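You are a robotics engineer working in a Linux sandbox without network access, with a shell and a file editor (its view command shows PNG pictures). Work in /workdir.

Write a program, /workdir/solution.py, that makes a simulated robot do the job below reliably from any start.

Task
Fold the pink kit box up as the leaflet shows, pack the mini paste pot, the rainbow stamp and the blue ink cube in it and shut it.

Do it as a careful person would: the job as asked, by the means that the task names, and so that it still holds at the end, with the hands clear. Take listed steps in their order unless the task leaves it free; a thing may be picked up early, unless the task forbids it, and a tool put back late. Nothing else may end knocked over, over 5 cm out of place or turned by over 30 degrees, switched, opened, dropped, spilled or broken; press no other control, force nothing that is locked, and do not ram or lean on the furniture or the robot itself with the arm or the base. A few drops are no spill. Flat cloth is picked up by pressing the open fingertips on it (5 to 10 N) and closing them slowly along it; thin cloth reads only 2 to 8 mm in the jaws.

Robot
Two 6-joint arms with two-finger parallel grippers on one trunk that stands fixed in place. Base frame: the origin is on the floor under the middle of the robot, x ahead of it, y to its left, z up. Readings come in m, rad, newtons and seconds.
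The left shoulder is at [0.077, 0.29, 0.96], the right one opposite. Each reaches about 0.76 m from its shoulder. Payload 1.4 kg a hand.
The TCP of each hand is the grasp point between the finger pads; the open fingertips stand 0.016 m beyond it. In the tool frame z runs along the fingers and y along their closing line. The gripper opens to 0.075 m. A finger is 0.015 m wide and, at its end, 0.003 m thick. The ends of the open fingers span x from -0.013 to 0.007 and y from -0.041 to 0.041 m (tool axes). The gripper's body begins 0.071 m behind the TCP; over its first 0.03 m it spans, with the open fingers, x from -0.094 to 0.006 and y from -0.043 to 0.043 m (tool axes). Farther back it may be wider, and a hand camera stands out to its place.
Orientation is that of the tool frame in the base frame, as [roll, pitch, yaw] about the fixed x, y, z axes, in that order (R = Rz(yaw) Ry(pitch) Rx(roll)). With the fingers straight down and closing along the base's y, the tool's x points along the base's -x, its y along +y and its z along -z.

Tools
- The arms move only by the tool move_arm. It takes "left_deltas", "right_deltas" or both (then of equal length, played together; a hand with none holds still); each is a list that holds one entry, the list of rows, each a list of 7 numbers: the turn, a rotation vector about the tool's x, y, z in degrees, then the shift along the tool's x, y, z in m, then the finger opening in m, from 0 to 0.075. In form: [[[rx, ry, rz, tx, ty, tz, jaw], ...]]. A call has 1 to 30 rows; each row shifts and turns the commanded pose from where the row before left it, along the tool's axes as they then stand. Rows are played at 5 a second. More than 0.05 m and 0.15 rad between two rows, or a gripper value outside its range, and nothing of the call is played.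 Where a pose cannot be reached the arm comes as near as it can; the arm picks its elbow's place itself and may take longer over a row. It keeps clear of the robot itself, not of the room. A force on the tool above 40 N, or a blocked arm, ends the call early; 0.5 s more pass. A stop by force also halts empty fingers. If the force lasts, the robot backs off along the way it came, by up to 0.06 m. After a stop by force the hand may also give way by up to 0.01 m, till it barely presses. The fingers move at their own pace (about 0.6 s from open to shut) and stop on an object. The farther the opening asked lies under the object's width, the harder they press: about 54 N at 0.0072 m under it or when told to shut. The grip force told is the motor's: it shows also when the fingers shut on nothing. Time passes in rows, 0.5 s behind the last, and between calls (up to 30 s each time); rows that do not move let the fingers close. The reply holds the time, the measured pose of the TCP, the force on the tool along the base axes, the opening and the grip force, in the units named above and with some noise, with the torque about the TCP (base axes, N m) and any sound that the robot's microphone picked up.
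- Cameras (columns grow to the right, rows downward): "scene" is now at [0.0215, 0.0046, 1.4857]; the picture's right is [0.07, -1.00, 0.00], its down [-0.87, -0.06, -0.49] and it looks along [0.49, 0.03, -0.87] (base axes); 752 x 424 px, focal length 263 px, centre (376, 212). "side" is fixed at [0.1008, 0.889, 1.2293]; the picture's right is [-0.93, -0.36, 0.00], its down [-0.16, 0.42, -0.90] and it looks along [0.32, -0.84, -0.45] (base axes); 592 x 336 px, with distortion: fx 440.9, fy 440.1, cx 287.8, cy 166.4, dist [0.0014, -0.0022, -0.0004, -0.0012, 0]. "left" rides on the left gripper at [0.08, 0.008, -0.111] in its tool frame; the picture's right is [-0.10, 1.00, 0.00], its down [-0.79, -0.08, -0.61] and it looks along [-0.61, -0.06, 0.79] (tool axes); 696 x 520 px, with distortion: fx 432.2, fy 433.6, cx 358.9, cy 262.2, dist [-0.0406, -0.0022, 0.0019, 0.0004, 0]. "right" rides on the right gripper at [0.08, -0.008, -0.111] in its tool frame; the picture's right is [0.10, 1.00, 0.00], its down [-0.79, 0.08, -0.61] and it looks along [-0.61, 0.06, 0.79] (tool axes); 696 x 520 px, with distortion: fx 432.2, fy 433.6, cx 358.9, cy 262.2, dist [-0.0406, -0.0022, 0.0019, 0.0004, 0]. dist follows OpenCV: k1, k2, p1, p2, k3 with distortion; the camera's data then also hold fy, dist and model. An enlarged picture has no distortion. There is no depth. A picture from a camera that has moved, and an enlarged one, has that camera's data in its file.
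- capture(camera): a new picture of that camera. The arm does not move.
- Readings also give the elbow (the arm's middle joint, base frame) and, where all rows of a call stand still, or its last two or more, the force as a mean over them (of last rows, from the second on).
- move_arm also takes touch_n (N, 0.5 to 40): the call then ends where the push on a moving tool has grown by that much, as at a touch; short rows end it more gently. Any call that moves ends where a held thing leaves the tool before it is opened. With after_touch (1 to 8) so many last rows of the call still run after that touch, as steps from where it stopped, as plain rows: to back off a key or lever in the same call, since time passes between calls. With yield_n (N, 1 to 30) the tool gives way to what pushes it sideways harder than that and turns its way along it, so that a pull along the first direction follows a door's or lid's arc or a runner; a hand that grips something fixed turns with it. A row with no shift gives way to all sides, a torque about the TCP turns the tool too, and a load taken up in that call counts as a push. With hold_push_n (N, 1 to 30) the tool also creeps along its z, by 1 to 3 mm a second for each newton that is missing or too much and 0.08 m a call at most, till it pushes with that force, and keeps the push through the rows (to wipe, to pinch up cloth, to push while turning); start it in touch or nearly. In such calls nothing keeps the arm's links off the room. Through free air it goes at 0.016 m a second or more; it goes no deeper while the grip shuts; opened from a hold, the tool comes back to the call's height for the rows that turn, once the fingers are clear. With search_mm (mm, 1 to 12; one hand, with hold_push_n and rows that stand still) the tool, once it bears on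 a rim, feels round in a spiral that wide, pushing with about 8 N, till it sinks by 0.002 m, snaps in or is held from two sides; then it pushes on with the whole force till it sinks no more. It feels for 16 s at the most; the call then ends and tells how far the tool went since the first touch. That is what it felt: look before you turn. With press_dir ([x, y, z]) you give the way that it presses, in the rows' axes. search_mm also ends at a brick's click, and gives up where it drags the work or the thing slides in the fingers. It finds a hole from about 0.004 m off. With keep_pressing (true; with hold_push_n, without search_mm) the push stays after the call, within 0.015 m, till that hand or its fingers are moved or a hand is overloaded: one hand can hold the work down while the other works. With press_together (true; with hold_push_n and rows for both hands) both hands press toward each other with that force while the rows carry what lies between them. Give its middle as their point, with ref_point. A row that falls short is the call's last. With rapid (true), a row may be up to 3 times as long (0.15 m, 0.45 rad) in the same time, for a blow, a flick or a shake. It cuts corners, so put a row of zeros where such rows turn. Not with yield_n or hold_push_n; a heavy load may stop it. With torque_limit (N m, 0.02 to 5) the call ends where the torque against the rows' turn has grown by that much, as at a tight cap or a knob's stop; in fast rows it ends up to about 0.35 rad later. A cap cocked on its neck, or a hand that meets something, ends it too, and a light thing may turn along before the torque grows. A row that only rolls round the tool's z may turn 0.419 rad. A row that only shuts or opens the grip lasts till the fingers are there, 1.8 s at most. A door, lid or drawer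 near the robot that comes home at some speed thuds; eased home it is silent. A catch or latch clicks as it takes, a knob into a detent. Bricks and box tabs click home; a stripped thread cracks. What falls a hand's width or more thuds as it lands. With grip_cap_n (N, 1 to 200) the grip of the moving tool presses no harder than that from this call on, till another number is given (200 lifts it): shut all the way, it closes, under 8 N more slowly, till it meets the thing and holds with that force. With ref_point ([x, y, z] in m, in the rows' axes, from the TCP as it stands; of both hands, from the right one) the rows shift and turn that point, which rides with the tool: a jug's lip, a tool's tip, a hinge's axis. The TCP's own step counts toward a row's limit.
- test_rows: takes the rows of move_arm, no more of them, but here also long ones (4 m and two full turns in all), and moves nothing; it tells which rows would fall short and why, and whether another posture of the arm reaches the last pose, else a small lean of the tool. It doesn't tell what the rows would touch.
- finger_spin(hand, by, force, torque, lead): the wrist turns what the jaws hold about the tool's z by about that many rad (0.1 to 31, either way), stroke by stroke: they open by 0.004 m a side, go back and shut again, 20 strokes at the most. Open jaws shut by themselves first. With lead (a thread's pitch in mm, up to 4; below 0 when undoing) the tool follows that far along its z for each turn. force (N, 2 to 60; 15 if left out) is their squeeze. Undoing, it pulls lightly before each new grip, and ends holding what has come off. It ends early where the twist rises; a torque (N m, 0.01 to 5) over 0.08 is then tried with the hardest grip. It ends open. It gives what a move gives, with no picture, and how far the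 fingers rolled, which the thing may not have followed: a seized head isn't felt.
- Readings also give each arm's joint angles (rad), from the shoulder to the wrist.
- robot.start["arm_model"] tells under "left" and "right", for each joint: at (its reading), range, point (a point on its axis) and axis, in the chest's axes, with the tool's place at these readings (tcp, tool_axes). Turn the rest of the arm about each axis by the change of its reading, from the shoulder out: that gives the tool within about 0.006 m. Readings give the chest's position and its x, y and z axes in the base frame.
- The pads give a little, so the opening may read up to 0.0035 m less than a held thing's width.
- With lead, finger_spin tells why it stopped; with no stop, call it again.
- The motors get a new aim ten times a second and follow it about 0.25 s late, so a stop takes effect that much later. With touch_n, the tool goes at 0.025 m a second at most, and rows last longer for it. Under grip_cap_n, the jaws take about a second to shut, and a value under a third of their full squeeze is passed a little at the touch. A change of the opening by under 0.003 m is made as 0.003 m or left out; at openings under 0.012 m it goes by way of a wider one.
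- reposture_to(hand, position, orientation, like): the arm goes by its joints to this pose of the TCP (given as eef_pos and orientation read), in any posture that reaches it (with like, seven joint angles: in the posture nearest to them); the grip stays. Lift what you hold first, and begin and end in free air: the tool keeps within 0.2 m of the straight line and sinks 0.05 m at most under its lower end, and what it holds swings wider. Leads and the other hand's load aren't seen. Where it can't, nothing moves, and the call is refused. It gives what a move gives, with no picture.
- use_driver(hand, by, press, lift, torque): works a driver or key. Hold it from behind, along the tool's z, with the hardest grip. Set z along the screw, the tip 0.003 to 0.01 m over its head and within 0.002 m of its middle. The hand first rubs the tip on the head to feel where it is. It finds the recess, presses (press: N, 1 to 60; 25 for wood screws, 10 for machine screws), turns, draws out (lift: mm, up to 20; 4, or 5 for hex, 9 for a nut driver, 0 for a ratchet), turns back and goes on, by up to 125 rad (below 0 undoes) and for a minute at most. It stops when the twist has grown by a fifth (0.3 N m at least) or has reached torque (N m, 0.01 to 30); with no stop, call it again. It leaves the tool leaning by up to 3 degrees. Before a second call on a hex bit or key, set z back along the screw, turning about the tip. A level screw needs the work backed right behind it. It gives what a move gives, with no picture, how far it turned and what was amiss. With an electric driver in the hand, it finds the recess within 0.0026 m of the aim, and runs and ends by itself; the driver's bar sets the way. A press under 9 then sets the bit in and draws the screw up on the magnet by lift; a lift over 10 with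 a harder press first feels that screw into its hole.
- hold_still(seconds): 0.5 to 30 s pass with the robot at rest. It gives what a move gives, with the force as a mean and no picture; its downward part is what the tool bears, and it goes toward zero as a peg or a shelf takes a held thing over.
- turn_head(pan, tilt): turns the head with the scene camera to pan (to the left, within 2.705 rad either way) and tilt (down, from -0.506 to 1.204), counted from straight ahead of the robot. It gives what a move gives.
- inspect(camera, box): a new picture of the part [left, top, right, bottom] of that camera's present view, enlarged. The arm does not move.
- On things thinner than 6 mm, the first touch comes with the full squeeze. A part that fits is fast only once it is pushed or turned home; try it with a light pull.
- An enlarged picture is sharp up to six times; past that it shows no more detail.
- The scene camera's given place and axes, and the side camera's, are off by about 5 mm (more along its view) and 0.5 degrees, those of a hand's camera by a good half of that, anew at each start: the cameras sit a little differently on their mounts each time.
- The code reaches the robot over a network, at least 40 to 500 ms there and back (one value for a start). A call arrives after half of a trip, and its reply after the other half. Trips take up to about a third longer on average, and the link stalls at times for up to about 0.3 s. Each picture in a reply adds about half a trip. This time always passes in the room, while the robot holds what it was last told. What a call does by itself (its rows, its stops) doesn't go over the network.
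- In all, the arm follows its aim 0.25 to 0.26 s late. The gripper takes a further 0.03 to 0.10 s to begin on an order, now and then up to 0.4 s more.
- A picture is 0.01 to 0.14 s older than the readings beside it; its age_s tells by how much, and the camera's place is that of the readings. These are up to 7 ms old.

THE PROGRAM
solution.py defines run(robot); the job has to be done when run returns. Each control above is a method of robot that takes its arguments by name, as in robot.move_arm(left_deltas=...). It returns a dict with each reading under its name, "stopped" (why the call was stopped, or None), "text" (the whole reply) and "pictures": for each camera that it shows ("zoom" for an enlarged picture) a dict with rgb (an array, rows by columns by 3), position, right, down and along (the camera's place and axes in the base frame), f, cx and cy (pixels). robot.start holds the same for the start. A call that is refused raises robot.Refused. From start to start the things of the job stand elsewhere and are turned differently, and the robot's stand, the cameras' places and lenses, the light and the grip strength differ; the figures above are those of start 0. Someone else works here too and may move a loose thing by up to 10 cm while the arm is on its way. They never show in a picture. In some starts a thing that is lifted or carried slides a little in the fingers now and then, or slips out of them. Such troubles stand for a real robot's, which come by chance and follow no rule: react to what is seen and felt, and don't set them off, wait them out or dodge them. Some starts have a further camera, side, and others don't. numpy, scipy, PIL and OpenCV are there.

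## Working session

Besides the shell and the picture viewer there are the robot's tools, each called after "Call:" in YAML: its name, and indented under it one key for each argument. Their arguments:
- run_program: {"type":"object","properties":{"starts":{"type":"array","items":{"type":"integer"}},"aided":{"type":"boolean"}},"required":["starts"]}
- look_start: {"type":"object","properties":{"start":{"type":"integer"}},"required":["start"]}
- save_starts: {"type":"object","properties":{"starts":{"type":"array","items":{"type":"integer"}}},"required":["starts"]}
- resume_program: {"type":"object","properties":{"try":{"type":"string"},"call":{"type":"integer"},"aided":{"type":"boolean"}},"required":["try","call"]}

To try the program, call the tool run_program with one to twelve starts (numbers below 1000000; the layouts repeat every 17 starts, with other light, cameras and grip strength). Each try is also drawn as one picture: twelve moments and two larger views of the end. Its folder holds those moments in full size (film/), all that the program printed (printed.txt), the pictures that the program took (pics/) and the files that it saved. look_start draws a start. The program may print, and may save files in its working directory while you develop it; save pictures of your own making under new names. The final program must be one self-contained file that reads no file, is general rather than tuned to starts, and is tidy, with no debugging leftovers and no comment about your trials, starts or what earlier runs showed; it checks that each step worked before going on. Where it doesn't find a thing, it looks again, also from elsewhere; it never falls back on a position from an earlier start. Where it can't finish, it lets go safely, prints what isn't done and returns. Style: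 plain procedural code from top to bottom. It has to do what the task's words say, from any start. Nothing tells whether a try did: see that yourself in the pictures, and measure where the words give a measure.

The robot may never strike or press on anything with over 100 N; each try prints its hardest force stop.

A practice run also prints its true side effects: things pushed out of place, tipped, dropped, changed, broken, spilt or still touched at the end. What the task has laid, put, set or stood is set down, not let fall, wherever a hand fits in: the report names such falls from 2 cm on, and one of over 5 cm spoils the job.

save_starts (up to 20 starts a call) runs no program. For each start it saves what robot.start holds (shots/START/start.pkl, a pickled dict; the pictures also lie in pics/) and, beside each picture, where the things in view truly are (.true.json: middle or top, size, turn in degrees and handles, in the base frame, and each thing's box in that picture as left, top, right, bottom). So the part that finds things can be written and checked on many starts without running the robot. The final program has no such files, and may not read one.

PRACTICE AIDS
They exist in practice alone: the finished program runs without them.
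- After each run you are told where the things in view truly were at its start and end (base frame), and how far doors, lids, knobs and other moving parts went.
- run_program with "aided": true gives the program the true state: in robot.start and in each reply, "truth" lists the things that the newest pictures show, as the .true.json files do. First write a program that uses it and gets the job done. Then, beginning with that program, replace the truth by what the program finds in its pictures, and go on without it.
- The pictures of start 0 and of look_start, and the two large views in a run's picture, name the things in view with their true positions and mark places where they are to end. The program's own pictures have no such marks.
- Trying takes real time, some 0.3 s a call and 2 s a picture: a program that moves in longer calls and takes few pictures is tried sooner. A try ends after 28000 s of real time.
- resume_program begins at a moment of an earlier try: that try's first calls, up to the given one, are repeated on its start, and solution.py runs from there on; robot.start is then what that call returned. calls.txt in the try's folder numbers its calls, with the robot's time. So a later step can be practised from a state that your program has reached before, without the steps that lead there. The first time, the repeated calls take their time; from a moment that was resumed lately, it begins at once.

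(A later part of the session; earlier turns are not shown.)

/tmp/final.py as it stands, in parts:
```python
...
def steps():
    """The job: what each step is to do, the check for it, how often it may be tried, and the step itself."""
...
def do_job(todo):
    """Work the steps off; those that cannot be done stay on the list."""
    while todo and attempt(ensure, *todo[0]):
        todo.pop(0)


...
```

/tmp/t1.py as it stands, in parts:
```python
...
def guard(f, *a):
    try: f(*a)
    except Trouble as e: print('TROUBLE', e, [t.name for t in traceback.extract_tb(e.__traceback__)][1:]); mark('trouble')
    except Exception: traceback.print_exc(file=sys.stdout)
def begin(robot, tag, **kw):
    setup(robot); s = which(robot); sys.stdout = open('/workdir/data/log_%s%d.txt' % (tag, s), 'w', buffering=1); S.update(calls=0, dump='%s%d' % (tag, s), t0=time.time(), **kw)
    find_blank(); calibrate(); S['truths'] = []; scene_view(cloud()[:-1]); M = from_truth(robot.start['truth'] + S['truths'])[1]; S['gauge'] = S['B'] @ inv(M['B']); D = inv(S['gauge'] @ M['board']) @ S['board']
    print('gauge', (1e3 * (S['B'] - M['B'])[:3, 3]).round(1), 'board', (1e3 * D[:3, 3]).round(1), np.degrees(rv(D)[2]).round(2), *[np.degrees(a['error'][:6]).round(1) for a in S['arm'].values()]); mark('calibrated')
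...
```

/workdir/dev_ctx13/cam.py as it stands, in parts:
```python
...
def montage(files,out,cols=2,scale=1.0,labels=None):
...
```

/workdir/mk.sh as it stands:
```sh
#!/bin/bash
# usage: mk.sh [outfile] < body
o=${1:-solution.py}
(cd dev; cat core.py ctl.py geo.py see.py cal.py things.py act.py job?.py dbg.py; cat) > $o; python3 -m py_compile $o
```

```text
truly, at the start (base frame, m): pink kit box middle [0.423, 0.161, 0.739], turned -2.0 degrees; mini paste pot middle [0.526, -0.204, 0.752], turned -79.0 degrees; pink kit box inside top [0.423, 0.162, 0.74], turned -2.0 degrees; rainbow stamp middle [0.582, -0.141, 0.747], turned 49.0 degrees; blue ink cube middle [0.287, -0.193, 0.748], turned -24.0 degrees; pink kit box left front ear middle [0.311, 0.054, 0.739], turned to -0.0 degrees (shut 90.0, open 0.0); pink kit box left side middle [0.316, 0.166, 0.739], turned to -0.0 degrees (shut 90.0, open 0.0); pink kit box front wall middle [0.418, 0.05, 0.739], turned to -0.0 degrees (shut 90.0, open 0.0); pink kit box inner wall middle [0.415, -0.006, 0.739], turned to -0.0 degrees (shut 90.0, open 0.0); pink kit box wall top middle [0.417, 0.022, 0.739], turned to -0.0 degrees (shut 90.0, open 0.0); black project board middle [0.428, 0.172, 0.734], turned -92.0 degrees; pink kit box left back ear middle [0.321, 0.275, 0.739], turned to 0.0 degrees (shut 90.0, open 0.0); red ribbon reel middle [0.55, -0.37, 0.739], turned -90.0 degrees; pink kit box back wall middle [0.427, 0.272, 0.739], turned to -0.0 degrees (shut 90.0, open 0.0); pink kit box right front ear middle [0.525, 0.045, 0.739], turned to -0.0 degrees (shut 90.0, open 0.0); pink kit box right side middle [0.53, 0.156, 0.739], turned to -0.0 degrees (shut 90.0, open 0.0)
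truly, at the end (base frame, m): pink kit box middle [0.423, 0.161, 0.739], turned -2.0 degrees; mini paste pot middle [0.526, -0.204, 0.752], turned -79.0 degrees; pink kit box inside top [0.423, 0.162, 0.74], turned -2.0 degrees; rainbow stamp middle [0.582, -0.141, 0.747], turned 49.0 degrees; blue ink cube middle [0.287, -0.193, 0.748], turned -24.0 degrees; pink kit box left lid wing middle [0.334, 0.386, 0.739], turned to 0.0 degrees (shut 90.0, open 0.0); pink kit box left back ear middle [0.321, 0.275, 0.739], turned to 0.0 degrees (shut 90.0, open 0.0); pink kit box lid middle [0.432, 0.378, 0.739], turned to 0.0 degrees (shut 90.0, open 0.0); pink kit box lid flap middle [0.436, 0.481, 0.739], turned to 0.0 degrees (shut 90.0, open 0.0); pink kit box back wall middle [0.427, 0.272, 0.739], turned to -0.0 degrees (shut 90.0, open 0.0); pink kit box left side middle [0.316, 0.166, 0.739], turned to -0.0 degrees (shut 90.0, open 0.0); pink kit box right lid wing middle [0.53, 0.378, 0.739], turned to 0.0 degrees (shut 90.0, open 0.0); red ribbon reel middle [0.55, -0.37, 0.739], turned -90.0 degrees; pink kit box inner wall middle [0.415, -0.006, 0.739], turned to -0.0 degrees (shut 90.0, open 0.0); black project board middle [0.428, 0.172, 0.734], turned -92.0 degrees; pink kit box right back ear middle [0.534, 0.266, 0.739], turned to 0.0 degrees (shut 90.0, open 0.0)
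truly, parts that move: pink kit box left front ear turns from 90 (shut) to 0 (open) degrees: -0 at the start, -0 to -0 on the way, -0 at the end; pink kit box left side turns from 90 (shut) to 0 (open) degrees: -0 at the start, -0 to -0 on the way, -0 at the end; pink kit box front wall turns from 90 (shut) to 0 (open) degrees: -0 at the start, -0 to -0 on the way, -0 at the end; pink kit box inner wall turns from 90 (shut) to 0 (open) degrees: -0 at the start, -0 to -0 on the way, -0 at the end; pink kit box wall top turns from 90 (shut) to 0 (open) degrees: -0 at the start, -0 to -0 on the way, -0 at the end; pink kit box left back ear turns from 90 (shut) to 0 (open) degrees: 0 at the start, 0 to 0 on the way, 0 at the end; pink kit box back wall turns from 90 (shut) to 0 (open) degrees: -0 at the start, -0 to -0 on the way, -0 at the end; pink kit box right front ear turns from 90 (shut) to 0 (open) degrees: -0 at the start, -0 to -0 on the way, -0 at the end
Trouble: the left camera does not see the blank
Trouble: the left camera does not see the blank
Not done: give both sides their first bend; fold the right side; fold the left side; fold the right front ear; fold the right back ear; fold the left front ear; fold the left back ear; roll and lock the front wall; set the right back ear square; set the left back ear square; fold the right lid wing; fold the left lid wing; fold the flap; pack the pot, the stamp and the cube; shut the lid

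start 1036: the program ran to its end; ended at 1173 s after 603 calls; force stops 0; side effects: none; picture: runs/066_start1036/film.png
truly, at the start (base frame, m): pink kit box middle [0.348, 0.092, 0.739], turned 44.0 degrees; mini paste pot middle [0.38, -0.145, 0.752], turned 137.0 degrees; pink kit box inside top [0.347, 0.093, 0.74], turned 44.0 degrees; rainbow stamp middle [0.579, 0.051, 0.749], turned 80.0 degrees; blue ink cube middle [0.633, -0.044, 0.748], turned -134.0 degrees; pink kit box left front ear middle [0.348, -0.062, 0.739], turned to -0.0 degrees (shut 90.0, open 0.0); pink kit box left back ear middle [0.195, 0.098, 0.739], turned to 0.0 degrees (shut 90.0, open 0.0); pink kit box back wall middle [0.271, 0.172, 0.739], turned to -0.0 degrees (shut 90.0, open 0.0); pink kit box left side middle [0.27, 0.018, 0.739], turned to -0.0 degrees (shut 90.0, open 0.0); black project board middle [0.344, 0.104, 0.734], turned -46.0 degrees; pink kit box front wall middle [0.424, 0.012, 0.739], turned to -0.0 degrees (shut 90.0, open 0.0); pink kit box wall top middle [0.444, -0.008, 0.739], turned to -0.0 degrees (shut 90.0, open 0.0); pink kit box inner wall middle [0.463, -0.028, 0.739], turned to -0.0 degrees (shut 90.0, open 0.0); pink kit box lid middle [0.197, 0.25, 0.739], turned to 0.0 degrees (shut 90.0, open 0.0); pink kit box left lid wing middle [0.124, 0.184, 0.739], turned to 0.0 degrees (shut 90.0, open 0.0); pink kit box right back ear middle [0.349, 0.246, 0.739], turned to 0.0 degrees (shut 90.0, open 0.0)
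truly, at the end (base frame, m): pink kit box middle [0.389, 0.03, 0.739], turned 24.0 degrees; mini paste pot middle [0.484, -0.237, 0.752], turned 17.0 degrees; pink kit box inside top [0.389, 0.032, 0.74], turned 24.0 degrees; rainbow stamp middle [0.579, 0.051, 0.749], turned 80.0 degrees; blue ink cube middle [0.633, -0.044, 0.748], turned -134.0 degrees; pink kit box lid flap middle [0.267, 0.298, 0.846], turned to -9.1 degrees (shut 90.0, open 0.0); pink kit box right lid wing middle [0.377, 0.241, 0.817], turned to 93.0 degrees (shut 90.0, open 0.0); pink kit box lid middle [0.305, 0.216, 0.797], turned to 9.9 degrees (shut 90.0, open 0.0); shut green tin middle [0.164, 0.624, 0.74], turned -40.0 degrees; shut purple tin middle [0.085, 0.552, 0.74], turned -33.0 degrees; pink kit box left front ear middle [0.376, -0.066, 0.765], turned to 89.6 degrees (shut 90.0, open 0.0); pink kit box left lid wing middle [0.214, 0.179, 0.799], turned to -0.8 degrees (shut 90.0, open 0.0); pink kit box wall top middle [0.423, -0.045, 0.791], turned to 85.6 degrees (shut 90.0, open 0.0); pink kit box front wall middle [0.424, -0.047, 0.765], turned to 89.5 degrees (shut 90.0, open 0.0); shut orange tin middle [0.082, 0.636, 0.74], turned -65.0 degrees; pink kit box inner wall middle [0.422, -0.042, 0.766], turned to 93.6 degrees (shut 90.0, open 0.0)
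truly, parts that move: pink kit box left front ear turns from 90 (shut) to 0 (open) degrees: -0 at the start, -6.4 to 158.7 on the way, 89.6 at the end; pink kit box left back ear turns from 90 (shut) to 0 (open) degrees: 0 at the start, -6.6 to 172 on the way, 98.9 at the end; pink kit box back wall turns from 90 (shut) to 0 (open) degrees: -0 at the start, -0.4 to 22.5 on the way, 20.1 at the end; pink kit box left side turns from 90 (shut) to 0 (open) degrees: -0 at the start, -0 to 143.4 on the way, 89.3 at the end; pink kit box front wall turns from 90 (shut) to 0 (open) degrees: -0 at the start, -0 to 90.7 on the way, 89.5 at the end; pink kit box wall top turns from 90 (shut) to 0 (open) degrees: -0 at the start, -0 to 96.1 on the way, 85.6 at the end; pink kit box inner wall turns from 90 (shut) to 0 (open) degrees: -0 at the start, -0 to 105 on the way, 93.6 at the end; pink kit box lid turns from 90 (shut) to 0 (open) degrees: 0 at the start, -2.3 to 28.7 on the way, 9.9 at the end
Trouble: left hand out of reach, approached as far as the arm can: row 1 (row 1: joint 4 at its end (1 is at the shoulder); short by 0.007 m and 0.052 rad)
Trouble: the left hand finds no free way
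Trouble: the left hand finds no free way
Trouble: the left hand finds no free way
Trouble: could not fold the left lid wing
Not done: fold the left lid wing; fold the flap; pack the pot, the stamp and the cube; shut the lid
```

```bash
cd /workdir; cat v.sh; ls runs/066_start1035/pics | head -30 | tr '\n' ' '; head -c 1500 runs/066_start1035/calls.txt; ./v.sh 066_start1035 'left.png|zoom.png' 4 0.45 0:12
```

```text
#!/bin/bash
# v.sh run pattern cols scale [last n]
python3 - "$@" <<'P'
import sys,glob,re; sys.path.insert(0,'/workdir/dev')
import cam
a=sys.argv; run=sorted(glob.glob('/workdir/runs/'+a[1]+'*'))[-1]
fs=[f for f in sorted(glob.glob(run+'/pics/*.png')) if re.search(a[2],f.split('/')[-1]) and '/000_' not in f]
if len(a)>5: fs=eval('fs['+a[5]+']')
print(len(fs)); cam.montage(fs,'/tmp/a.png',int(a[3]),float(a[4]))
P
000_left.json 000_left.png 000_right.json 000_right.png 000_scene.json 000_scene.png 000_side.json 000_side.png 005_scene.json 005_scene.png 006_zoom.json 006_zoom.png 008_left.json 008_left.png 011_left.json 011_left.png 014_left.json 014_left.png 016_left.json 016_left.png 019_left.json 019_left.png 021_left.json 021_left.png 025_left.json 025_left.png 028_left.json 028_left.png 030_left.json 030_left.png 1 6.9 s move_arm
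2 8.2 s move_arm
3 11.3 s move_arm
4 11.5 s capture
5 13.4 s inspect
6 14.8 s move_arm
7 14.9 s capture
8 21.7 s move_arm
9 21.9 s capture
10 28.8 s move_arm
11 29.0 s capture
12 32.3 s move_arm
13 32.5 s capture
14 37.0 s move_arm
15 37.2 s capture
16 42.0 s move_arm
17 42.1 s capture
18 47.6 s move_arm
19 47.8 s capture
20 54.3 s move_arm
21 54.5 s capture
22 58.0 s move_arm
23 58.2 s capture
24 63.8 s move_arm
25 64.0 s capture
26 67.8 s move_arm
27 67.9 s capture
28 75.1 s move_arm
29 79.0 s move_arm
30 79.2 s inspect
31 80.3 s move_arm
32 80.5 s capture
33 87.4 s move_arm
34 87.6 s capture
35 94.5 s move_arm
36 94.7 s capture
37 98.0 s move_arm
38 98.2 s capture
39 102.7 s move_arm
40 102.9 s capture
41 107.8 s move_arm
42 108.0 s capture
43 113.4 s move_arm
44 113.6 s capture
45 120.1 s move_arm
46 120.3 s capture
47 123.8 s move_arm
48 124.0 s capture
49 129.5 s move_arm
50 129.7 s capture
51 133.4 s move_arm
52 133.6 s capture
53 140.8 s move_arm
54 144.7 s move_arm
55 144.9 s inspect
56 146.1 s move_arm
57 146.3 s capture
58 153.1 s move_arm
59 153.3 s capture
60 160.3 s move_arm
61 160.5 s capture
62 163.8 s move_arm
63 164.0 s capture
64 168.5 s move_arm
65 168.7 s capture
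66 173.5 s move_arm
67 173.7 s capture
68 179.3 s move_arm
69 179.5 s capture
70 186.0 s move_arm
71 186.2 s capture
72 189.7 s move_arm
73 189.9 s capture
74 195.5 s move_arm
75 196.4 s reposture_to
76 196.6 s capture
77 200.3 s move_arm
78 200.5 s capture
79 207.8 s move_arm
8012
```

View /tmp/a.png

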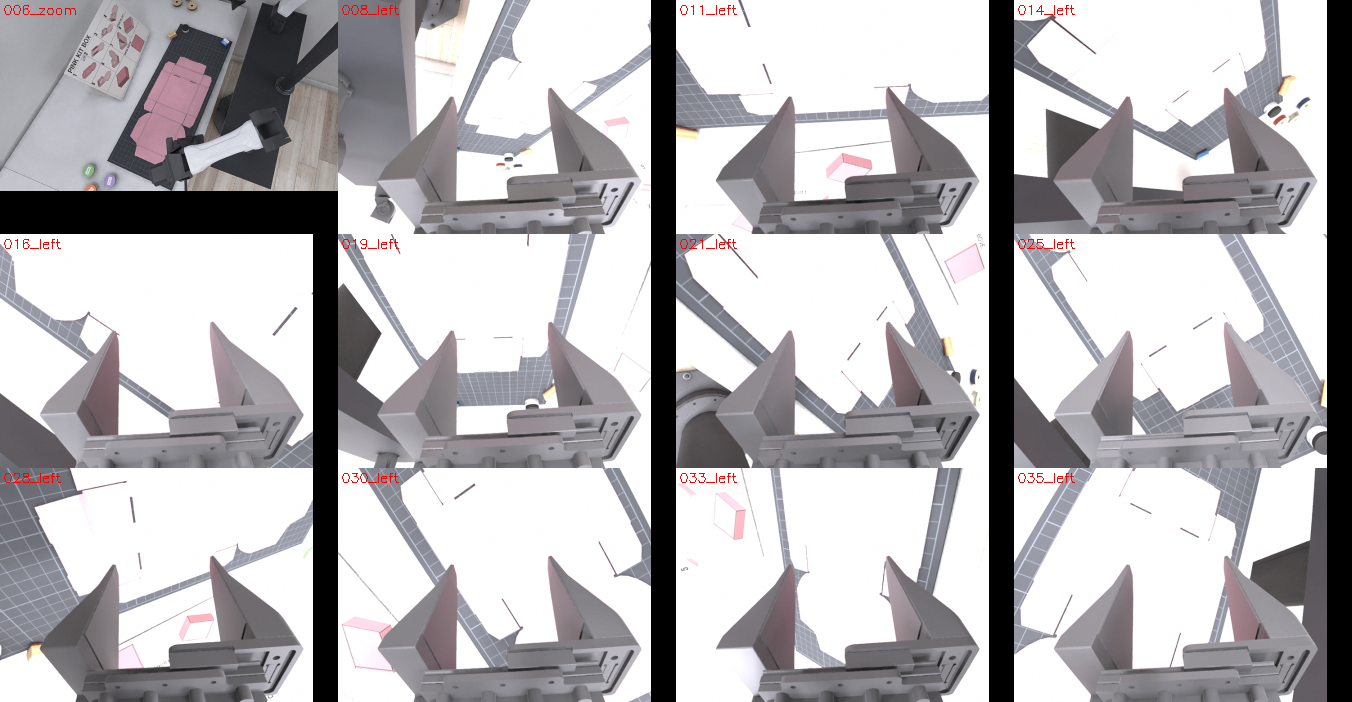

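```bash
cd /workdir; python3 - <<'E'
import sys,glob; sys.path.insert(0,'dev'); import cam
fs=[]
for r in ('066_start1035','062_start49','062_start46','066_start1031'):
    fs+=['runs/%s/pics/000_%s.png'%(r,c) for c in ('left','right')]
    fs+=[sorted(glob.glob('runs/%s/pics/0*_left.png'%r))[2]]
    x=sorted(glob.glob('runs/%s/pics/0*_right.png'%r)); fs+=[x[min(2,len(x)-1)]]
cam.montage(fs,'/tmp/a.png',4,0.4)
E
cat runs/066_start1035/pics/011_left.json | head -c 600; ls shots | wc -l
```

```text
{"position": [0.3044, 0.1932, 0.9758], "right": [0.0915, 0.9956, 0.0215], "down": [0.6348, -0.0749, 0.7691], "along": [0.7673, -0.0567, -0.6388], "f": 432.2, "cx": 358.9, "cy": 262.2, "fy": 433.6, "dist": [-0.0406, -0.0022, 0.0019, 0.0004, 0], "model": "radial", "age_s": 0.111}17
```

View /tmp/a.png

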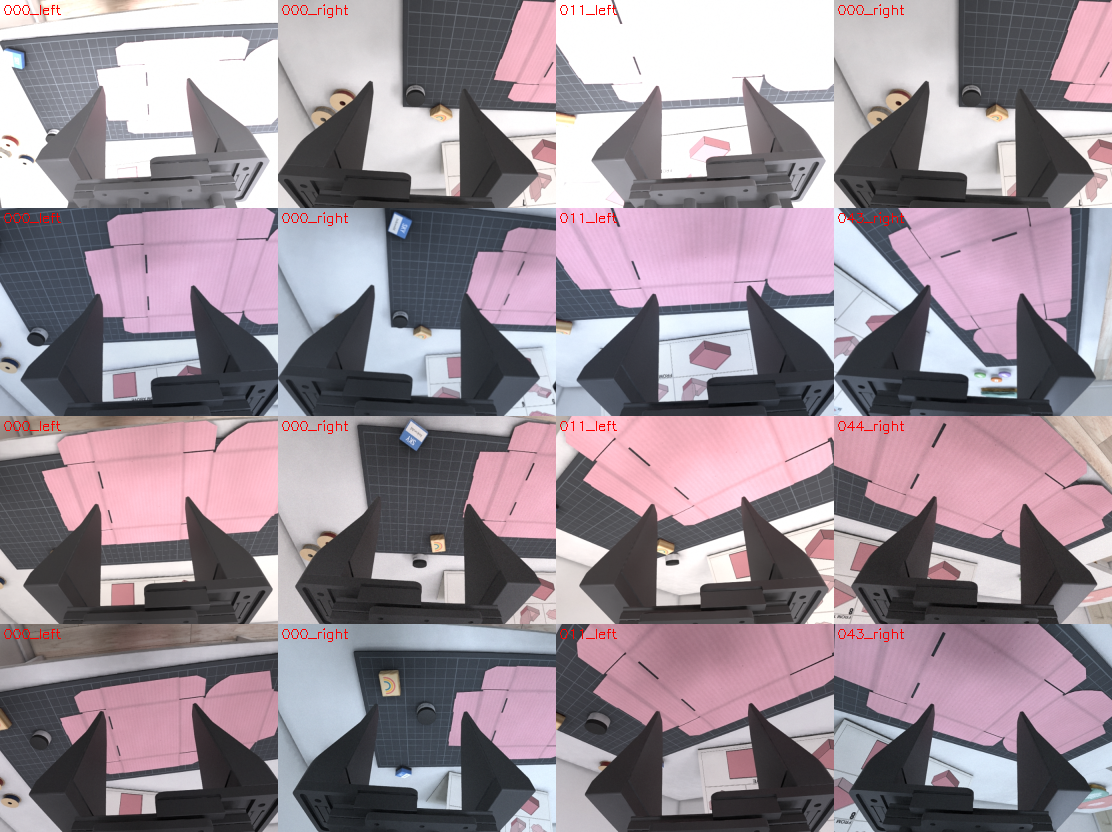

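Call:
save_starts:
  starts: [2040,2041,2042,2043,2044,2045,2046,2047,2048,2049,2050,2051,2052,2053,2054,2055,2056,2057,2058,2059]

```text
shots/2040: start.pkl, pics/000_scene.true.json, pics/000_right.true.json, pics/000_left.true.json, pics/000_side.true.json
shots/2041: start.pkl, pics/000_scene.true.json, pics/000_right.true.json, pics/000_left.true.json, pics/000_side.true.json
shots/2042: start.pkl, pics/000_scene.true.json, pics/000_right.true.json, pics/000_left.true.json, pics/000_side.true.json
shots/2043: start.pkl, pics/000_scene.true.json, pics/000_right.true.json, pics/000_left.true.json, pics/000_side.true.json
shots/2044: start.pkl, pics/000_scene.true.json, pics/000_right.true.json, pics/000_left.true.json, pics/000_side.true.json
shots/2045: start.pkl, pics/000_scene.true.json, pics/000_right.true.json, pics/000_left.true.json, pics/000_side.true.json
shots/2046: start.pkl, pics/000_scene.true.json, pics/000_right.true.json, pics/000_left.true.json, pics/000_side.true.json
shots/2047: start.pkl, pics/000_scene.true.json, pics/000_right.true.json, pics/000_left.true.json, pics/000_side.true.json
shots/2048: start.pkl, pics/000_scene.true.json, pics/000_right.true.json, pics/000_left.true.json, pics/000_side.true.json
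shots/2049: start.pkl, pics/000_scene.true.json, pics/000_right.true.json, pics/000_left.true.json, pics/000_side.true.json
shots/2050: start.pkl, pics/000_scene.true.json, pics/000_right.true.json, pics/000_left.true.json, pics/000_side.true.json
shots/2051: start.pkl, pics/000_scene.true.json, pics/000_right.true.json, pics/000_left.true.json, pics/000_side.true.json
shots/2052: start.pkl, pics/000_scene.true.json, pics/000_right.true.json, pics/000_left.true.json, pics/000_side.true.json
shots/2053: start.pkl, pics/000_scene.true.json, pics/000_right.true.json, pics/000_left.true.json, pics/000_side.true.json
shots/2054: start.pkl, pics/000_scene.true.json, pics/000_right.true.json, pics/000_left.true.json, pics/000_side.true.json
shots/2055: start.pkl, pics/000_scene.true.json, pics/000_right.true.json, pics/000_left.true.json, pics/000_side.true.json
shots/2056: start.pkl, pics/000_scene.true.json, pics/000_right.true.json, pics/000_left.true.json, pics/000_side.true.json
shots/2057: start.pkl, pics/000_scene.true.json, pics/000_right.true.json, pics/000_left.true.json, pics/000_side.true.json
shots/2058: start.pkl, pics/000_scene.true.json, pics/000_right.true.json, pics/000_left.true.json, pics/000_side.true.json
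shots/2059: start.pkl, pics/000_scene.true.json, pics/000_right.true.json, pics/000_left.true.json, pics/000_side.true.json
```

```bash
cd /workdir; cat > dev/expo.py <<'E'
import glob,cv2,numpy as np,re
seen={}
for f in glob.glob('shots/*/pics/000_left.png')+glob.glob('runs/*/pics/000_left.png'):
    s=int(re.search(r'(?:shots/|start)(\d+)/',f)[1])
    if 'runs' in f and s in seen: continue
    seen[s]=f
rows=[]
for s,f in sorted(seen.items()):
    for c in ('left','right','scene'):
        im=cv2.imread(f.replace('left',c))
        if im is None: continue
        g=im.astype(float).mean(2); fing=np.median(g[480:510,250:450]) if c!='scene' else 0
        rows.append((s,c,(im.min(2)>248).mean(),(im.max(2)>252).mean(),np.median(g),g.mean(),fing,np.percentile(g,90)))
print(len(seen),'starts')
for c in ('left','right','scene'):
    r=[x for x in rows if x[1]==c]; print(c,'p90 percentiles',np.percentile([x[7] for x in r],[0,5,25,50,75,95,100]).round())
    for x in sorted(r,key=lambda x:-x[2])[:7]: print('  ',x[0],'L%d'%(x[0]%17),'white %.2f clip %.2f median %.0f mean %.0f fingers %.0f'%x[2:7])
E
python3 dev/expo.py
```

```text
74 starts
left p90 percentiles [163. 180. 200. 211. 221. 243. 255.]
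   1035 L15 white 0.50 clip 0.52 median 251 mean 199 fingers 122
   14 L14 white 0.10 clip 0.12 median 165 mean 151 fingers 65
   35 L1 white 0.07 clip 0.12 median 181 mean 149 fingers 48
   2050 L10 white 0.05 clip 0.13 median 162 mean 148 fingers 47
   1029 L9 white 0.04 clip 0.06 median 173 mean 143 fingers 50
   7 L7 white 0.04 clip 0.18 median 105 mean 133 fingers 50
   2 L2 white 0.04 clip 0.11 median 182 mean 157 fingers 70
right p90 percentiles [183. 192. 203. 213. 227. 245. 249.]
   42 L8 white 0.09 clip 0.21 median 156 mean 154 fingers 82
   1024 L4 white 0.09 clip 0.17 median 168 mean 156 fingers 54
   2049 L9 white 0.08 clip 0.16 median 93 mean 136 fingers 45
   1022 L2 white 0.08 clip 0.16 median 176 mean 156 fingers 64
   2054 L14 white 0.07 clip 0.16 median 163 mean 148 fingers 76
   2041 L1 white 0.06 clip 0.08 median 174 mean 142 fingers 63
   1023 L3 white 0.06 clip 0.13 median 147 mean 141 fingers 66
scene p90 percentiles [186. 190. 204. 215. 229. 241. 253.]
   46 L12 white 0.12 clip 0.17 median 209 mean 181 fingers 0
   18 L1 white 0.08 clip 0.13 median 182 mean 158 fingers 0
   3 L3 white 0.07 clip 0.13 median 210 mean 185 fingers 0
   45 L11 white 0.06 clip 0.07 median 188 mean 172 fingers 0
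   29 L12 white 0.05 clip 0.07 median 202 mean 177 fingers 0
   1033 L13 white 0.04 clip 0.05 median 182 mean 161 fingers 0
   17 L0 white 0.04 clip 0.08 median 207 mean 180 fingers 0
```

```bash
cd /workdir; for s in 1031 1036; do tail -75 runs/066_start$s/calls.txt | awk '{printf "%s:%s:%s ",$1,$2,substr($4,1,3)}'; echo; done; python3 - <<'E'
import sys,glob; sys.path.insert(0,'dev'); import cam
fs=[]
for r in ('066_start1031','066_start1036'): fs+=sorted(glob.glob('runs/%s/pics/*_zoom.png'%r))[-12:]
cam.montage(fs,'/tmp/a.png',4,0.45)
E
```

```text
478:910.2:mov 479:911.7:mov 480:912.5:mov 481:913.3:mov 482:914.2:mov 483:917.2:mov 484:917.3:ins 485:917.4:cap 486:921.5:mov 487:922.5:mov 488:923.5:mov 489:925.7:mov 490:929.4:mov 491:929.4:ins 492:929.6:cap 493:929.7:cap 494:933.2:mov 495:937.1:mov 496:937.1:ins 497:937.3:cap 498:939.4:mov 499:940.1:mov 500:940.9:mov 501:941.7:mov 502:943.2:mov 503:944.0:mov 504:944.8:mov 505:945.8:mov 506:948.7:mov 507:948.8:ins 508:948.9:cap 509:951.2:mov 510:957.8:mov 511:962.6:mov 512:963.4:mov 513:964.2:mov 514:966.5:mov 515:967.5:mov 516:968.5:mov 517:970.7:mov 518:974.1:mov 519:980.7:mov 520:984.9:mov 521:985.7:rep 522:985.8:ins 523:985.9:cap 524:986.0:cap 525:989.6:mov 526:992.8:mov 527:992.8:ins 528:993.0:cap 529:995.1:mov 530:995.8:mov 531:997.4:mov 532:998.2:mov 533:999.0:mov 534:999.9:mov 535:1002.9:mov 536:1003.0:ins 537:1003.1:cap 538:1005.5:mov 539:1012.0:mov 540:1012.8:mov 541:1013.6:mov 542:1014.4:mov 543:1016.9:mov 544:1017.9:mov 545:1018.9:mov 546:1021.1:mov 547:1026.1:mov 548:1026.9:rep 549:1030.2:mov 550:1030.3:ins 551:1030.4:cap 552:1030.6:cap 
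529:1060.0:mov 530:1061.1:mov 531:1062.2:mov 532:1064.5:mov 533:1071.0:mov 534:1074.5:mov 535:1074.7:ins 536:1075.0:cap 537:1075.2:cap 538:1078.7:mov 539:1082.0:mov 540:1082.2:ins 541:1082.5:cap 542:1085.1:mov 543:1086.9:mov 544:1088.0:mov 545:1090.7:mov 546:1090.9:ins 547:1091.2:cap 548:1095.1:mov 549:1096.2:mov 550:1097.3:mov 551:1099.6:mov 552:1102.7:mov 553:1102.8:ins 554:1103.1:cap 555:1103.4:cap 556:1107.5:mov 557:1111.1:mov 558:1111.3:ins 559:1111.6:cap 560:1114.4:mov 561:1116.1:mov 562:1117.0:mov 563:1117.9:mov 564:1118.8:mov 565:1120.0:mov 566:1122.7:mov 567:1122.9:ins 568:1123.2:cap 569:1127.3:mov 570:1128.4:mov 571:1129.5:mov 572:1131.8:mov 573:1135.3:mov 574:1135.5:ins 575:1135.8:cap 576:1136.1:cap 577:1139.5:mov 578:1142.8:mov 579:1143.0:ins 580:1143.3:cap 581:1145.9:mov 582:1146.8:mov 583:1147.7:mov 584:1148.6:mov 585:1149.8:mov 586:1150.7:mov 587:1151.5:mov 588:1153.3:mov 589:1154.2:mov 590:1155.1:mov 591:1156.0:mov 592:1157.1:mov 593:1159.8:mov 594:1159.9:ins 595:1160.2:cap 596:1164.0:mov 597:1165.1:mov 598:1166.2:mov 599:1168.5:mov 600:1172.0:mov 601:1172.2:ins 602:1172.5:cap 603:1172.8:cap 
```

View /tmp/a.png

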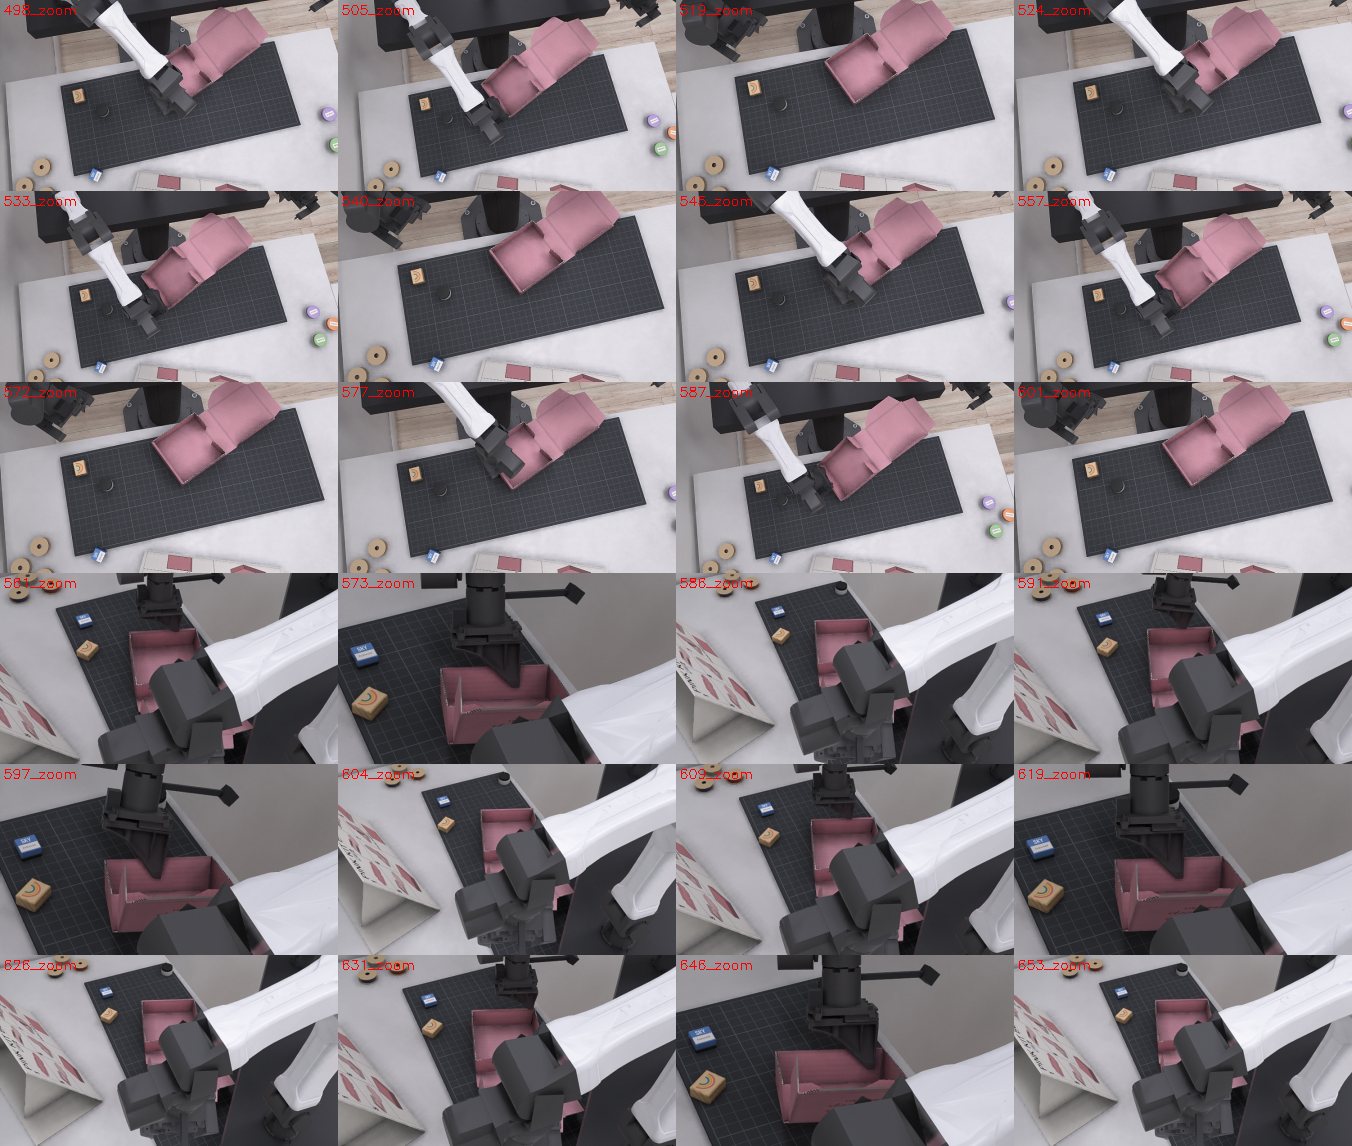

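```bash
cd /workdir; cat > dev/fresh.txt <<'E'
def run(robot):
    guard(lambda: (begin(robot, 'j', reps=['shut', 'open', 'pressed', 'shown', 'turned', 'borne', 'off']), do_job(steps())))
E
./mk.sh < dev/fresh.txt; cat lg.sh
```

```text
#!/bin/bash
# lg.sh tag : short digest of the logs
for f in /workdir/data/log_$1*.txt; do echo "-- $(basename $f .txt)"; grep -E "BAD|Trouble|TROUBLE|STOP|HEARD|Error|gauge" $f | cut -c1-${2:-130}; grep "^OK" $f | tail -1 | cut -c1-150; done
```

Call:
run_program:
  starts: [1031,1036,1021,1029]
  aided: true

```text
start 1031: the program ran to its end; ended at 1131 s after 627 calls; force stops 0; side effects: none; picture: runs/068_start1031/film.png
truly, at the start (base frame, m): pink kit box middle [0.469, 0.011, 0.739], turned 2.0 degrees; mini paste pot middle [0.448, -0.245, 0.752], turned -18.0 degrees; pink kit box inside top [0.469, 0.012, 0.74], turned 2.0 degrees; rainbow stamp middle [0.382, -0.318, 0.749], turned 5.0 degrees; blue ink cube middle [0.657, -0.296, 0.746], turned 145.0 degrees; pink kit box left side middle [0.362, 0.007, 0.739], turned to -0.0 degrees (shut 90.0, open 0.0); pink kit box left back ear middle [0.359, 0.117, 0.739], turned to 0.0 degrees (shut 90.0, open 0.0); pink kit box left front ear middle [0.367, -0.104, 0.739], turned to -0.0 degrees (shut 90.0, open 0.0); pink kit box inner wall middle [0.476, -0.156, 0.739], turned to 0.0 degrees (shut 90.0, open 0.0); pink kit box wall top middle [0.475, -0.128, 0.739], turned to -0.0 degrees (shut 90.0, open 0.0); black project board middle [0.474, 0.023, 0.734], turned -88.0 degrees; pink kit box front wall middle [0.474, -0.099, 0.739], turned to -0.0 degrees (shut 90.0, open 0.0); pink kit box back wall middle [0.465, 0.122, 0.739],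 turned to -0.0 degrees (shut 90.0, open 0.0); pink kit box left lid wing middle [0.363, 0.229, 0.739], turned to 0.0 degrees (shut 90.0, open 0.0); pink kit box lid middle [0.461, 0.229, 0.739], turned to 0.0 degrees (shut 90.0, open 0.0); pink kit box right front ear middle [0.58, -0.096, 0.739], turned to -0.0 degrees (shut 90.0, open 0.0)
truly, at the end (base frame, m): pink kit box middle [0.385, 0.032, 0.74], turned 25.0 degrees; mini paste pot middle [0.448, -0.245, 0.752], turned -18.0 degrees; pink kit box inside top [0.385, 0.033, 0.741], turned 25.0 degrees; rainbow stamp middle [0.382, -0.318, 0.749], turned 5.0 degrees; blue ink cube middle [0.657, -0.296, 0.746], turned 145.0 degrees; pink kit box lid flap middle [0.25, 0.323, 0.74], turned to -5.8 degrees (shut 90.0, open 0.0); pink kit box right lid wing middle [0.362, 0.265, 0.761], turned to 92.9 degrees (shut 90.0, open 0.0); pink kit box lid middle [0.294, 0.23, 0.741], turned to 2.7 degrees (shut 90.0, open 0.0); pink kit box left front ear middle [0.373, -0.065, 0.765], turned to 89.6 degrees (shut 90.0, open 0.0); pink kit box wall top middle [0.42, -0.043, 0.791], turned to 83.9 degrees (shut 90.0, open 0.0); pink kit box left lid wing middle [0.203, 0.192, 0.741], turned to 0.4 degrees (shut 90.0, open 0.0); pink kit box front wall middle [0.421, -0.045, 0.765], turned to 89.5 degrees (shut 90.0, open 0.0); pink kit box inner wall middle [0.419, -0.04, 0.766], turned to 95.2 degrees (shut 90.0, open 0.0); pink kit box left side middle [0.312, -0.002, 0.766], turned to 89.7 degrees (shut 90.0, open 0.0); pink kit box right front ear middle [0.467, -0.021, 0.765], turned to 89.6 degrees (shut 90.0, open 0.0); pink kit box back wall middle [0.339, 0.133, 0.74], turned to -2.1 degrees (shut 90.0,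 open 0.0)
truly, parts that move: pink kit box left side turns from 90 (shut) to 0 (open) degrees: -0 at the start, -0 to 144.3 on the way, 89.7 at the end; pink kit box left back ear turns from 90 (shut) to 0 (open) degrees: 0 at the start, -7.9 to 152 on the way, 87 at the end; pink kit box left front ear turns from 90 (shut) to 0 (open) degrees: -0 at the start, -7.5 to 156.4 on the way, 89.6 at the end; pink kit box inner wall turns from 90 (shut) to 0 (open) degrees: 0 at the start, 0 to 104.1 on the way, 95.2 at the end; pink kit box wall top turns from 90 (shut) to 0 (open) degrees: -0 at the start, -0 to 93.8 on the way, 83.9 at the end; pink kit box front wall turns from 90 (shut) to 0 (open) degrees: -0 at the start, -0 to 91 on the way, 89.5 at the end; pink kit box back wall turns from 90 (shut) to 0 (open) degrees: -0 at the start, -36.1 to 17.1 on the way, -2.1 at the end; pink kit box left lid wing turns from 90 (shut) to 0 (open) degrees: 0 at the start, -0.6 to 0.4 on the way, 0.4 at the end

start 1036: the program ran to its end; ended at 1137 s after 612 calls; force stops 0; side effects: none; picture: runs/068_start1036/film.png
truly, at the start (base frame, m): pink kit box middle [0.348, 0.092, 0.739], turned 44.0 degrees; mini paste pot middle [0.38, -0.145, 0.752], turned 137.0 degrees; pink kit box inside top [0.347, 0.093, 0.74], turned 44.0 degrees; rainbow stamp middle [0.579, 0.051, 0.749], turned 80.0 degrees; blue ink cube middle [0.633, -0.044, 0.748], turned -134.0 degrees; pink kit box left front ear middle [0.348, -0.062, 0.739], turned to -0.0 degrees (shut 90.0, open 0.0); pink kit box left back ear middle [0.195, 0.098, 0.739], turned to 0.0 degrees (shut 90.0, open 0.0); pink kit box back wall middle [0.271, 0.172, 0.739], turned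 to -0.0 degrees (shut 90.0, open 0.0); pink kit box left side middle [0.27, 0.018, 0.739], turned to -0.0 degrees (shut 90.0, open 0.0); black project board middle [0.344, 0.104, 0.734], turned -46.0 degrees; pink kit box front wall middle [0.424, 0.012, 0.739], turned to -0.0 degrees (shut 90.0, open 0.0); pink kit box wall top middle [0.444, -0.008, 0.739], turned to -0.0 degrees (shut 90.0, open 0.0); pink kit box inner wall middle [0.463, -0.028, 0.739], turned to -0.0 degrees (shut 90.0, open 0.0); pink kit box lid middle [0.197, 0.25, 0.739], turned to 0.0 degrees (shut 90.0, open 0.0); pink kit box left lid wing middle [0.124, 0.184, 0.739], turned to 0.0 degrees (shut 90.0, open 0.0); pink kit box right back ear middle [0.349, 0.246, 0.739], turned to 0.0 degrees (shut 90.0, open 0.0)
truly, at the end (base frame, m): pink kit box middle [0.389, 0.028, 0.739], turned 24.0 degrees; mini paste pot middle [0.479, -0.236, 0.752], turned 77.0 degrees; pink kit box inside top [0.388, 0.029, 0.74], turned 24.0 degrees; rainbow stamp middle [0.579, 0.051, 0.749], turned 80.0 degrees; blue ink cube middle [0.633, -0.044, 0.748], turned -134.0 degrees; pink kit box lid flap middle [0.269, 0.297, 0.813], turned to -70.5 degrees (shut 90.0, open 0.0); pink kit box right lid wing middle [0.377, 0.242, 0.813], turned to 92.6 degrees (shut 90.0, open 0.0); shut purple tin middle [0.085, 0.552, 0.74], turned -33.0 degrees; pink kit box lid middle [0.305, 0.217, 0.793], turned to 4.8 degrees (shut 90.0, open 0.0); shut green tin middle [0.164, 0.624, 0.74], turned -40.0 degrees; pink kit box left front ear middle [0.374, -0.068, 0.765], turned to 89.6 degrees (shut 90.0, open 0.0); pink kit box left lid wing middle [0.214, 0.18, 0.795], turned to 0.4 degrees (shut 90.0, open 0.0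); pink kit box wall top middle [0.422, -0.047, 0.791], turned to 86.4 degrees (shut 90.0, open 0.0); pink kit box front wall middle [0.423, -0.05, 0.765], turned to 89.5 degrees (shut 90.0, open 0.0); shut orange tin middle [0.082, 0.636, 0.74], turned -65.0 degrees; pink kit box inner wall middle [0.421, -0.045, 0.766], turned to 92.7 degrees (shut 90.0, open 0.0)
truly, parts that move: pink kit box left front ear turns from 90 (shut) to 0 (open) degrees: -0 at the start, -6.4 to 159.5 on the way, 89.6 at the end; pink kit box left back ear turns from 90 (shut) to 0 (open) degrees: 0 at the start, -6.4 to 156.3 on the way, 88.3 at the end; pink kit box back wall turns from 90 (shut) to 0 (open) degrees: -0 at the start, -13 to 25.4 on the way, 21 at the end; pink kit box left side turns from 90 (shut) to 0 (open) degrees: -0 at the start, -0 to 143.2 on the way, 89.3 at the end; pink kit box front wall turns from 90 (shut) to 0 (open) degrees: -0 at the start, -0 to 90.7 on the way, 89.5 at the end; pink kit box wall top turns from 90 (shut) to 0 (open) degrees: -0 at the start, -0 to 97.1 on the way, 86.4 at the end; pink kit box inner wall turns from 90 (shut) to 0 (open) degrees: -0 at the start, -0 to 107.2 on the way, 92.7 at the end; pink kit box lid turns from 90 (shut) to 0 (open) degrees: 0 at the start, -2.3 to 19.1 on the way, 4.8 at the end

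start 1021: the program ran to its end; ended at 1285 s after 731 calls; force stops 0; side effects: none; picture: runs/068_start1021/film.png
truly, at the start (base frame, m): pink kit box middle [0.367, 0.16, 0.739], turned -1.0 degrees; mini paste pot middle [0.436, -0.162, 0.752], turned 92.0 degrees; pink kit box inside top [0.367, 0.161, 0.74], turned -1.0 degrees; rainbow stamp middle [0.365, -0.167, 0.749], turned -100.0 degrees; blue ink cube middle [0.226, -0.164, 0.748], turned -133.0 degrees; pink kit box front wall middle [0.366, 0.049, 0.739], turned to -0.0 degrees (shut 90.0, open 0.0); pink kit box left front ear middle [0.259, 0.049, 0.739], turned to -0.0 degrees (shut 90.0, open 0.0); pink kit box wall top middle [0.366, 0.021, 0.739], turned to -0.0 degrees (shut 90.0, open 0.0); pink kit box left side middle [0.26, 0.161, 0.739], turned to -0.0 degrees (shut 90.0, open 0.0); pink kit box inner wall middle [0.366, -0.007, 0.739], turned to -0.0 degrees (shut 90.0, open 0.0); black project board middle [0.373, 0.171, 0.734], turned -91.0 degrees; pink kit box right front ear middle [0.473, 0.047, 0.739], turned to -0.0 degrees (shut 90.0, open 0.0); pink kit box right side middle [0.475, 0.158, 0.739], turned to -0.0 degrees (shut 90.0, open 0.0); pink kit box back wall middle [0.369, 0.27, 0.739], turned to -0.0 degrees (shut 90.0, open 0.0); pink kit box left back ear middle [0.262, 0.271, 0.739], turned to 0.0 degrees (shut 90.0, open 0.0); red ribbon reel middle [0.5, -0.37, 0.739], turned -90.0 degrees
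truly, at the end (base frame, m): pink kit box middle [0.381, 0.029, 0.739], turned 5.0 degrees; mini paste pot middle [0.347, -0.004, 0.754], turned 99.0 degrees; pink kit box inside top [0.381, 0.03, 0.74], turned 5.0 degrees; rainbow stamp middle [0.346, 0.061, 0.751], turned -176.0 degrees; blue ink cube middle [0.416, 0.0, 0.75], turned -40.0 degrees; pink kit box wall top middle [0.388, -0.053, 0.791], turned to 87.3 degrees (shut 90.0, open 0.0); pink kit box left front ear middle [0.336, -0.057, 0.765], turned to 89.6 degrees (shut 90.0, open 0.0); pink kit box front wall middle [0.388, -0.055, 0.765], turned to 89.5 degrees (shut 90.0, open 0.0); pink kit box inner wall middle [0.388, -0.05, 0.766], turned to 91.9 degrees (shut 90.0, open 0.0); red ribbon reel middle [0.5, -0.37, 0.739], turned -90.0 degrees; pink kit box lid flap middle [0.387, -0.047, 0.763], turned to 86.0 degrees (shut 90.0, open 0.0); pink kit box right front ear middle [0.44, -0.048, 0.765], turned to 89.6 degrees (shut 90.0, open 0.0); pink kit box left side middle [0.3, 0.022, 0.765], turned to 89.7 degrees (shut 90.0, open 0.0); pink kit box left lid wing middle [0.304, 0.025, 0.767], turned to 92.5 degrees (shut 90.0, open 0.0); pink kit box lid middle [0.38, 0.034, 0.788], turned to 93.9 degrees (shut 90.0, open 0.0); black project board middle [0.373, 0.171, 0.734], turned -91.0 degrees
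truly, parts that move: pink kit box front wall turns from 90 (shut) to 0 (open) degrees: -0 at the start, -0 to 90.8 on the way, 89.5 at the end; pink kit box left front ear turns from 90 (shut) to 0 (open) degrees: -0 at the start, -6.4 to 152.7 on the way, 89.6 at the end; pink kit box wall top turns from 90 (shut) to 0 (open) degrees: -0 at the start, -0 to 101 on the way, 87.3 at the end; pink kit box left side turns from 90 (shut) to 0 (open) degrees: -0 at the start, -4.3 to 143 on the way, 89.7 at the end; pink kit box inner wall turns from 90 (shut) to 0 (open) degrees: -0 at the start, -1.5 to 105.1 on the way, 91.9 at the end; pink kit box right front ear turns from 90 (shut) to 0 (open) degrees: -0 at the start, -6.8 to 148.4 on the way, 89.6 at the end; pink kit box right side turns from 90 (shut) to 0 (open) degrees: -0 at the start, -0 to 144 on the way, 89.5 at the end; pink kit box back wall turns from 90 (shut) to 0 (open) degrees: -0 at the start, -7.4 to 90.6 on the way, 90.6 at the end

start 1029: the program ran to its end; ended at 1471 s after 661 calls; force stops 0; side effects: none; picture: runs/068_start1029/film.png
truly, at the start (base frame, m): pink kit box middle [0.376, 0.114, 0.739], turned -3.0 degrees; mini paste pot middle [0.548, -0.171, 0.749], turned 123.0 degrees; pink kit box inside top [0.376, 0.115, 0.74], turned -3.0 degrees; rainbow stamp middle [0.556, -0.242, 0.745], turned -72.0 degrees; blue ink cube middle [0.275, -0.291, 0.748], turned 90.0 degrees; pink kit box left side middle [0.269, 0.119, 0.739], turned to -0.0 degrees (shut 90.0, open 0.0); black project board middle [0.37, 0.075, 0.734], turned -88.0 degrees; pink kit box front wall middle [0.37, 0.003, 0.739], turned to -0.0 degrees (shut 90.0, open 0.0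); pink kit box left front ear middle [0.263, 0.008, 0.739], turned to -0.0 degrees (shut 90.0, open 0.0); pink kit box wall top middle [0.369, -0.025, 0.739], turned to 0.0 degrees (shut 90.0, open 0.0); pink kit box inner wall middle [0.367, -0.053, 0.739], turned to 0.0 degrees (shut 90.0, open 0.0); pink kit box back wall middle [0.382, 0.224, 0.739], turned to -0.0 degrees (shut 90.0, open 0.0); pink kit box left back ear middle [0.275, 0.229, 0.739], turned to 0.0 degrees (shut 90.0, open 0.0); pink kit box right side middle [0.483, 0.108, 0.739], turned to -0.0 degrees (shut 90.0, open 0.0); pink kit box right front ear middle [0.477, -0.003, 0.739], turned to -0.0 degrees (shut 90.0, open 0.0); pink kit box right back ear middle [0.488, 0.218, 0.739], turned to 0.0 degrees (shut 90.0, open 0.0)
truly, at the end (base frame, m): pink kit box middle [0.381, 0.027, 0.739], turned 5.0 degrees; mini paste pot middle [0.411, 0.002, 0.754], turned 128.0 degrees; pink kit box inside top [0.381, 0.029, 0.74], turned 5.0 degrees; rainbow stamp middle [0.343, -0.005, 0.751], turned -86.0 degrees; blue ink cube middle [0.342, 0.061, 0.75], turned 96.0 degrees; pink kit box wall top middle [0.389, -0.055, 0.791], turned to 86.6 degrees (shut 90.0, open 0.0); pink kit box left front ear middle [0.337, -0.059, 0.765], turned to 89.6 degrees (shut 90.0, open 0.0); pink kit box front wall middle [0.389, -0.057, 0.765], turned to 89.5 degrees (shut 90.0, open 0.0); pink kit box inner wall middle [0.389, -0.052, 0.766], turned to 92.6 degrees (shut 90.0, open 0.0); pink kit box lid flap middle [0.388, -0.049, 0.763], turned to 86.2 degrees (shut 90.0, open 0.0); pink kit box right front ear middle [0.441, -0.05, 0.765], turned to 89.6 degrees (shut 90.0, open 0.0); red ribbon reel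 middle [0.5, -0.42, 0.739], turned -90.0 degrees; shut purple tin middle [0.5, 0.58, 0.74], turned -78.0 degrees; pink kit box left side middle [0.3, 0.02, 0.765], turned to 89.7 degrees (shut 90.0, open 0.0); pink kit box left lid wing middle [0.305, 0.022, 0.767], turned to 92.4 degrees (shut 90.0, open 0.0); pink kit box lid middle [0.381, 0.033, 0.788], turned to 93.8 degrees (shut 90.0, open 0.0)
truly, parts that move: pink kit box left side turns from 90 (shut) to 0 (open) degrees: -0 at the start, -5 to 143.8 on the way, 89.7 at the end; pink kit box front wall turns from 90 (shut) to 0 (open) degrees: -0 at the start, -0.1 to 90.8 on the way, 89.5 at the end; pink kit box left front ear turns from 90 (shut) to 0 (open) degrees: -0 at the start, -6.6 to 160.4 on the way, 89.6 at the end; pink kit box wall top turns from 90 (shut) to 0 (open) degrees: 0 at the start, 0 to 99.4 on the way, 86.6 at the end; pink kit box inner wall turns from 90 (shut) to 0 (open) degrees: 0 at the start, 0 to 106 on the way, 92.6 at the end; pink kit box back wall turns from 90 (shut) to 0 (open) degrees: -0 at the start, -6.9 to 90.5 on the way, 90.5 at the end; pink kit box left back ear turns from 90 (shut) to 0 (open) degrees: 0 at the start, -7 to 154.8 on the way, 90 at the end; pink kit box right side turns from 90 (shut) to 0 (open) degrees: -0 at the start, -0 to 143.5 on the way, 89.5 at the end
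```

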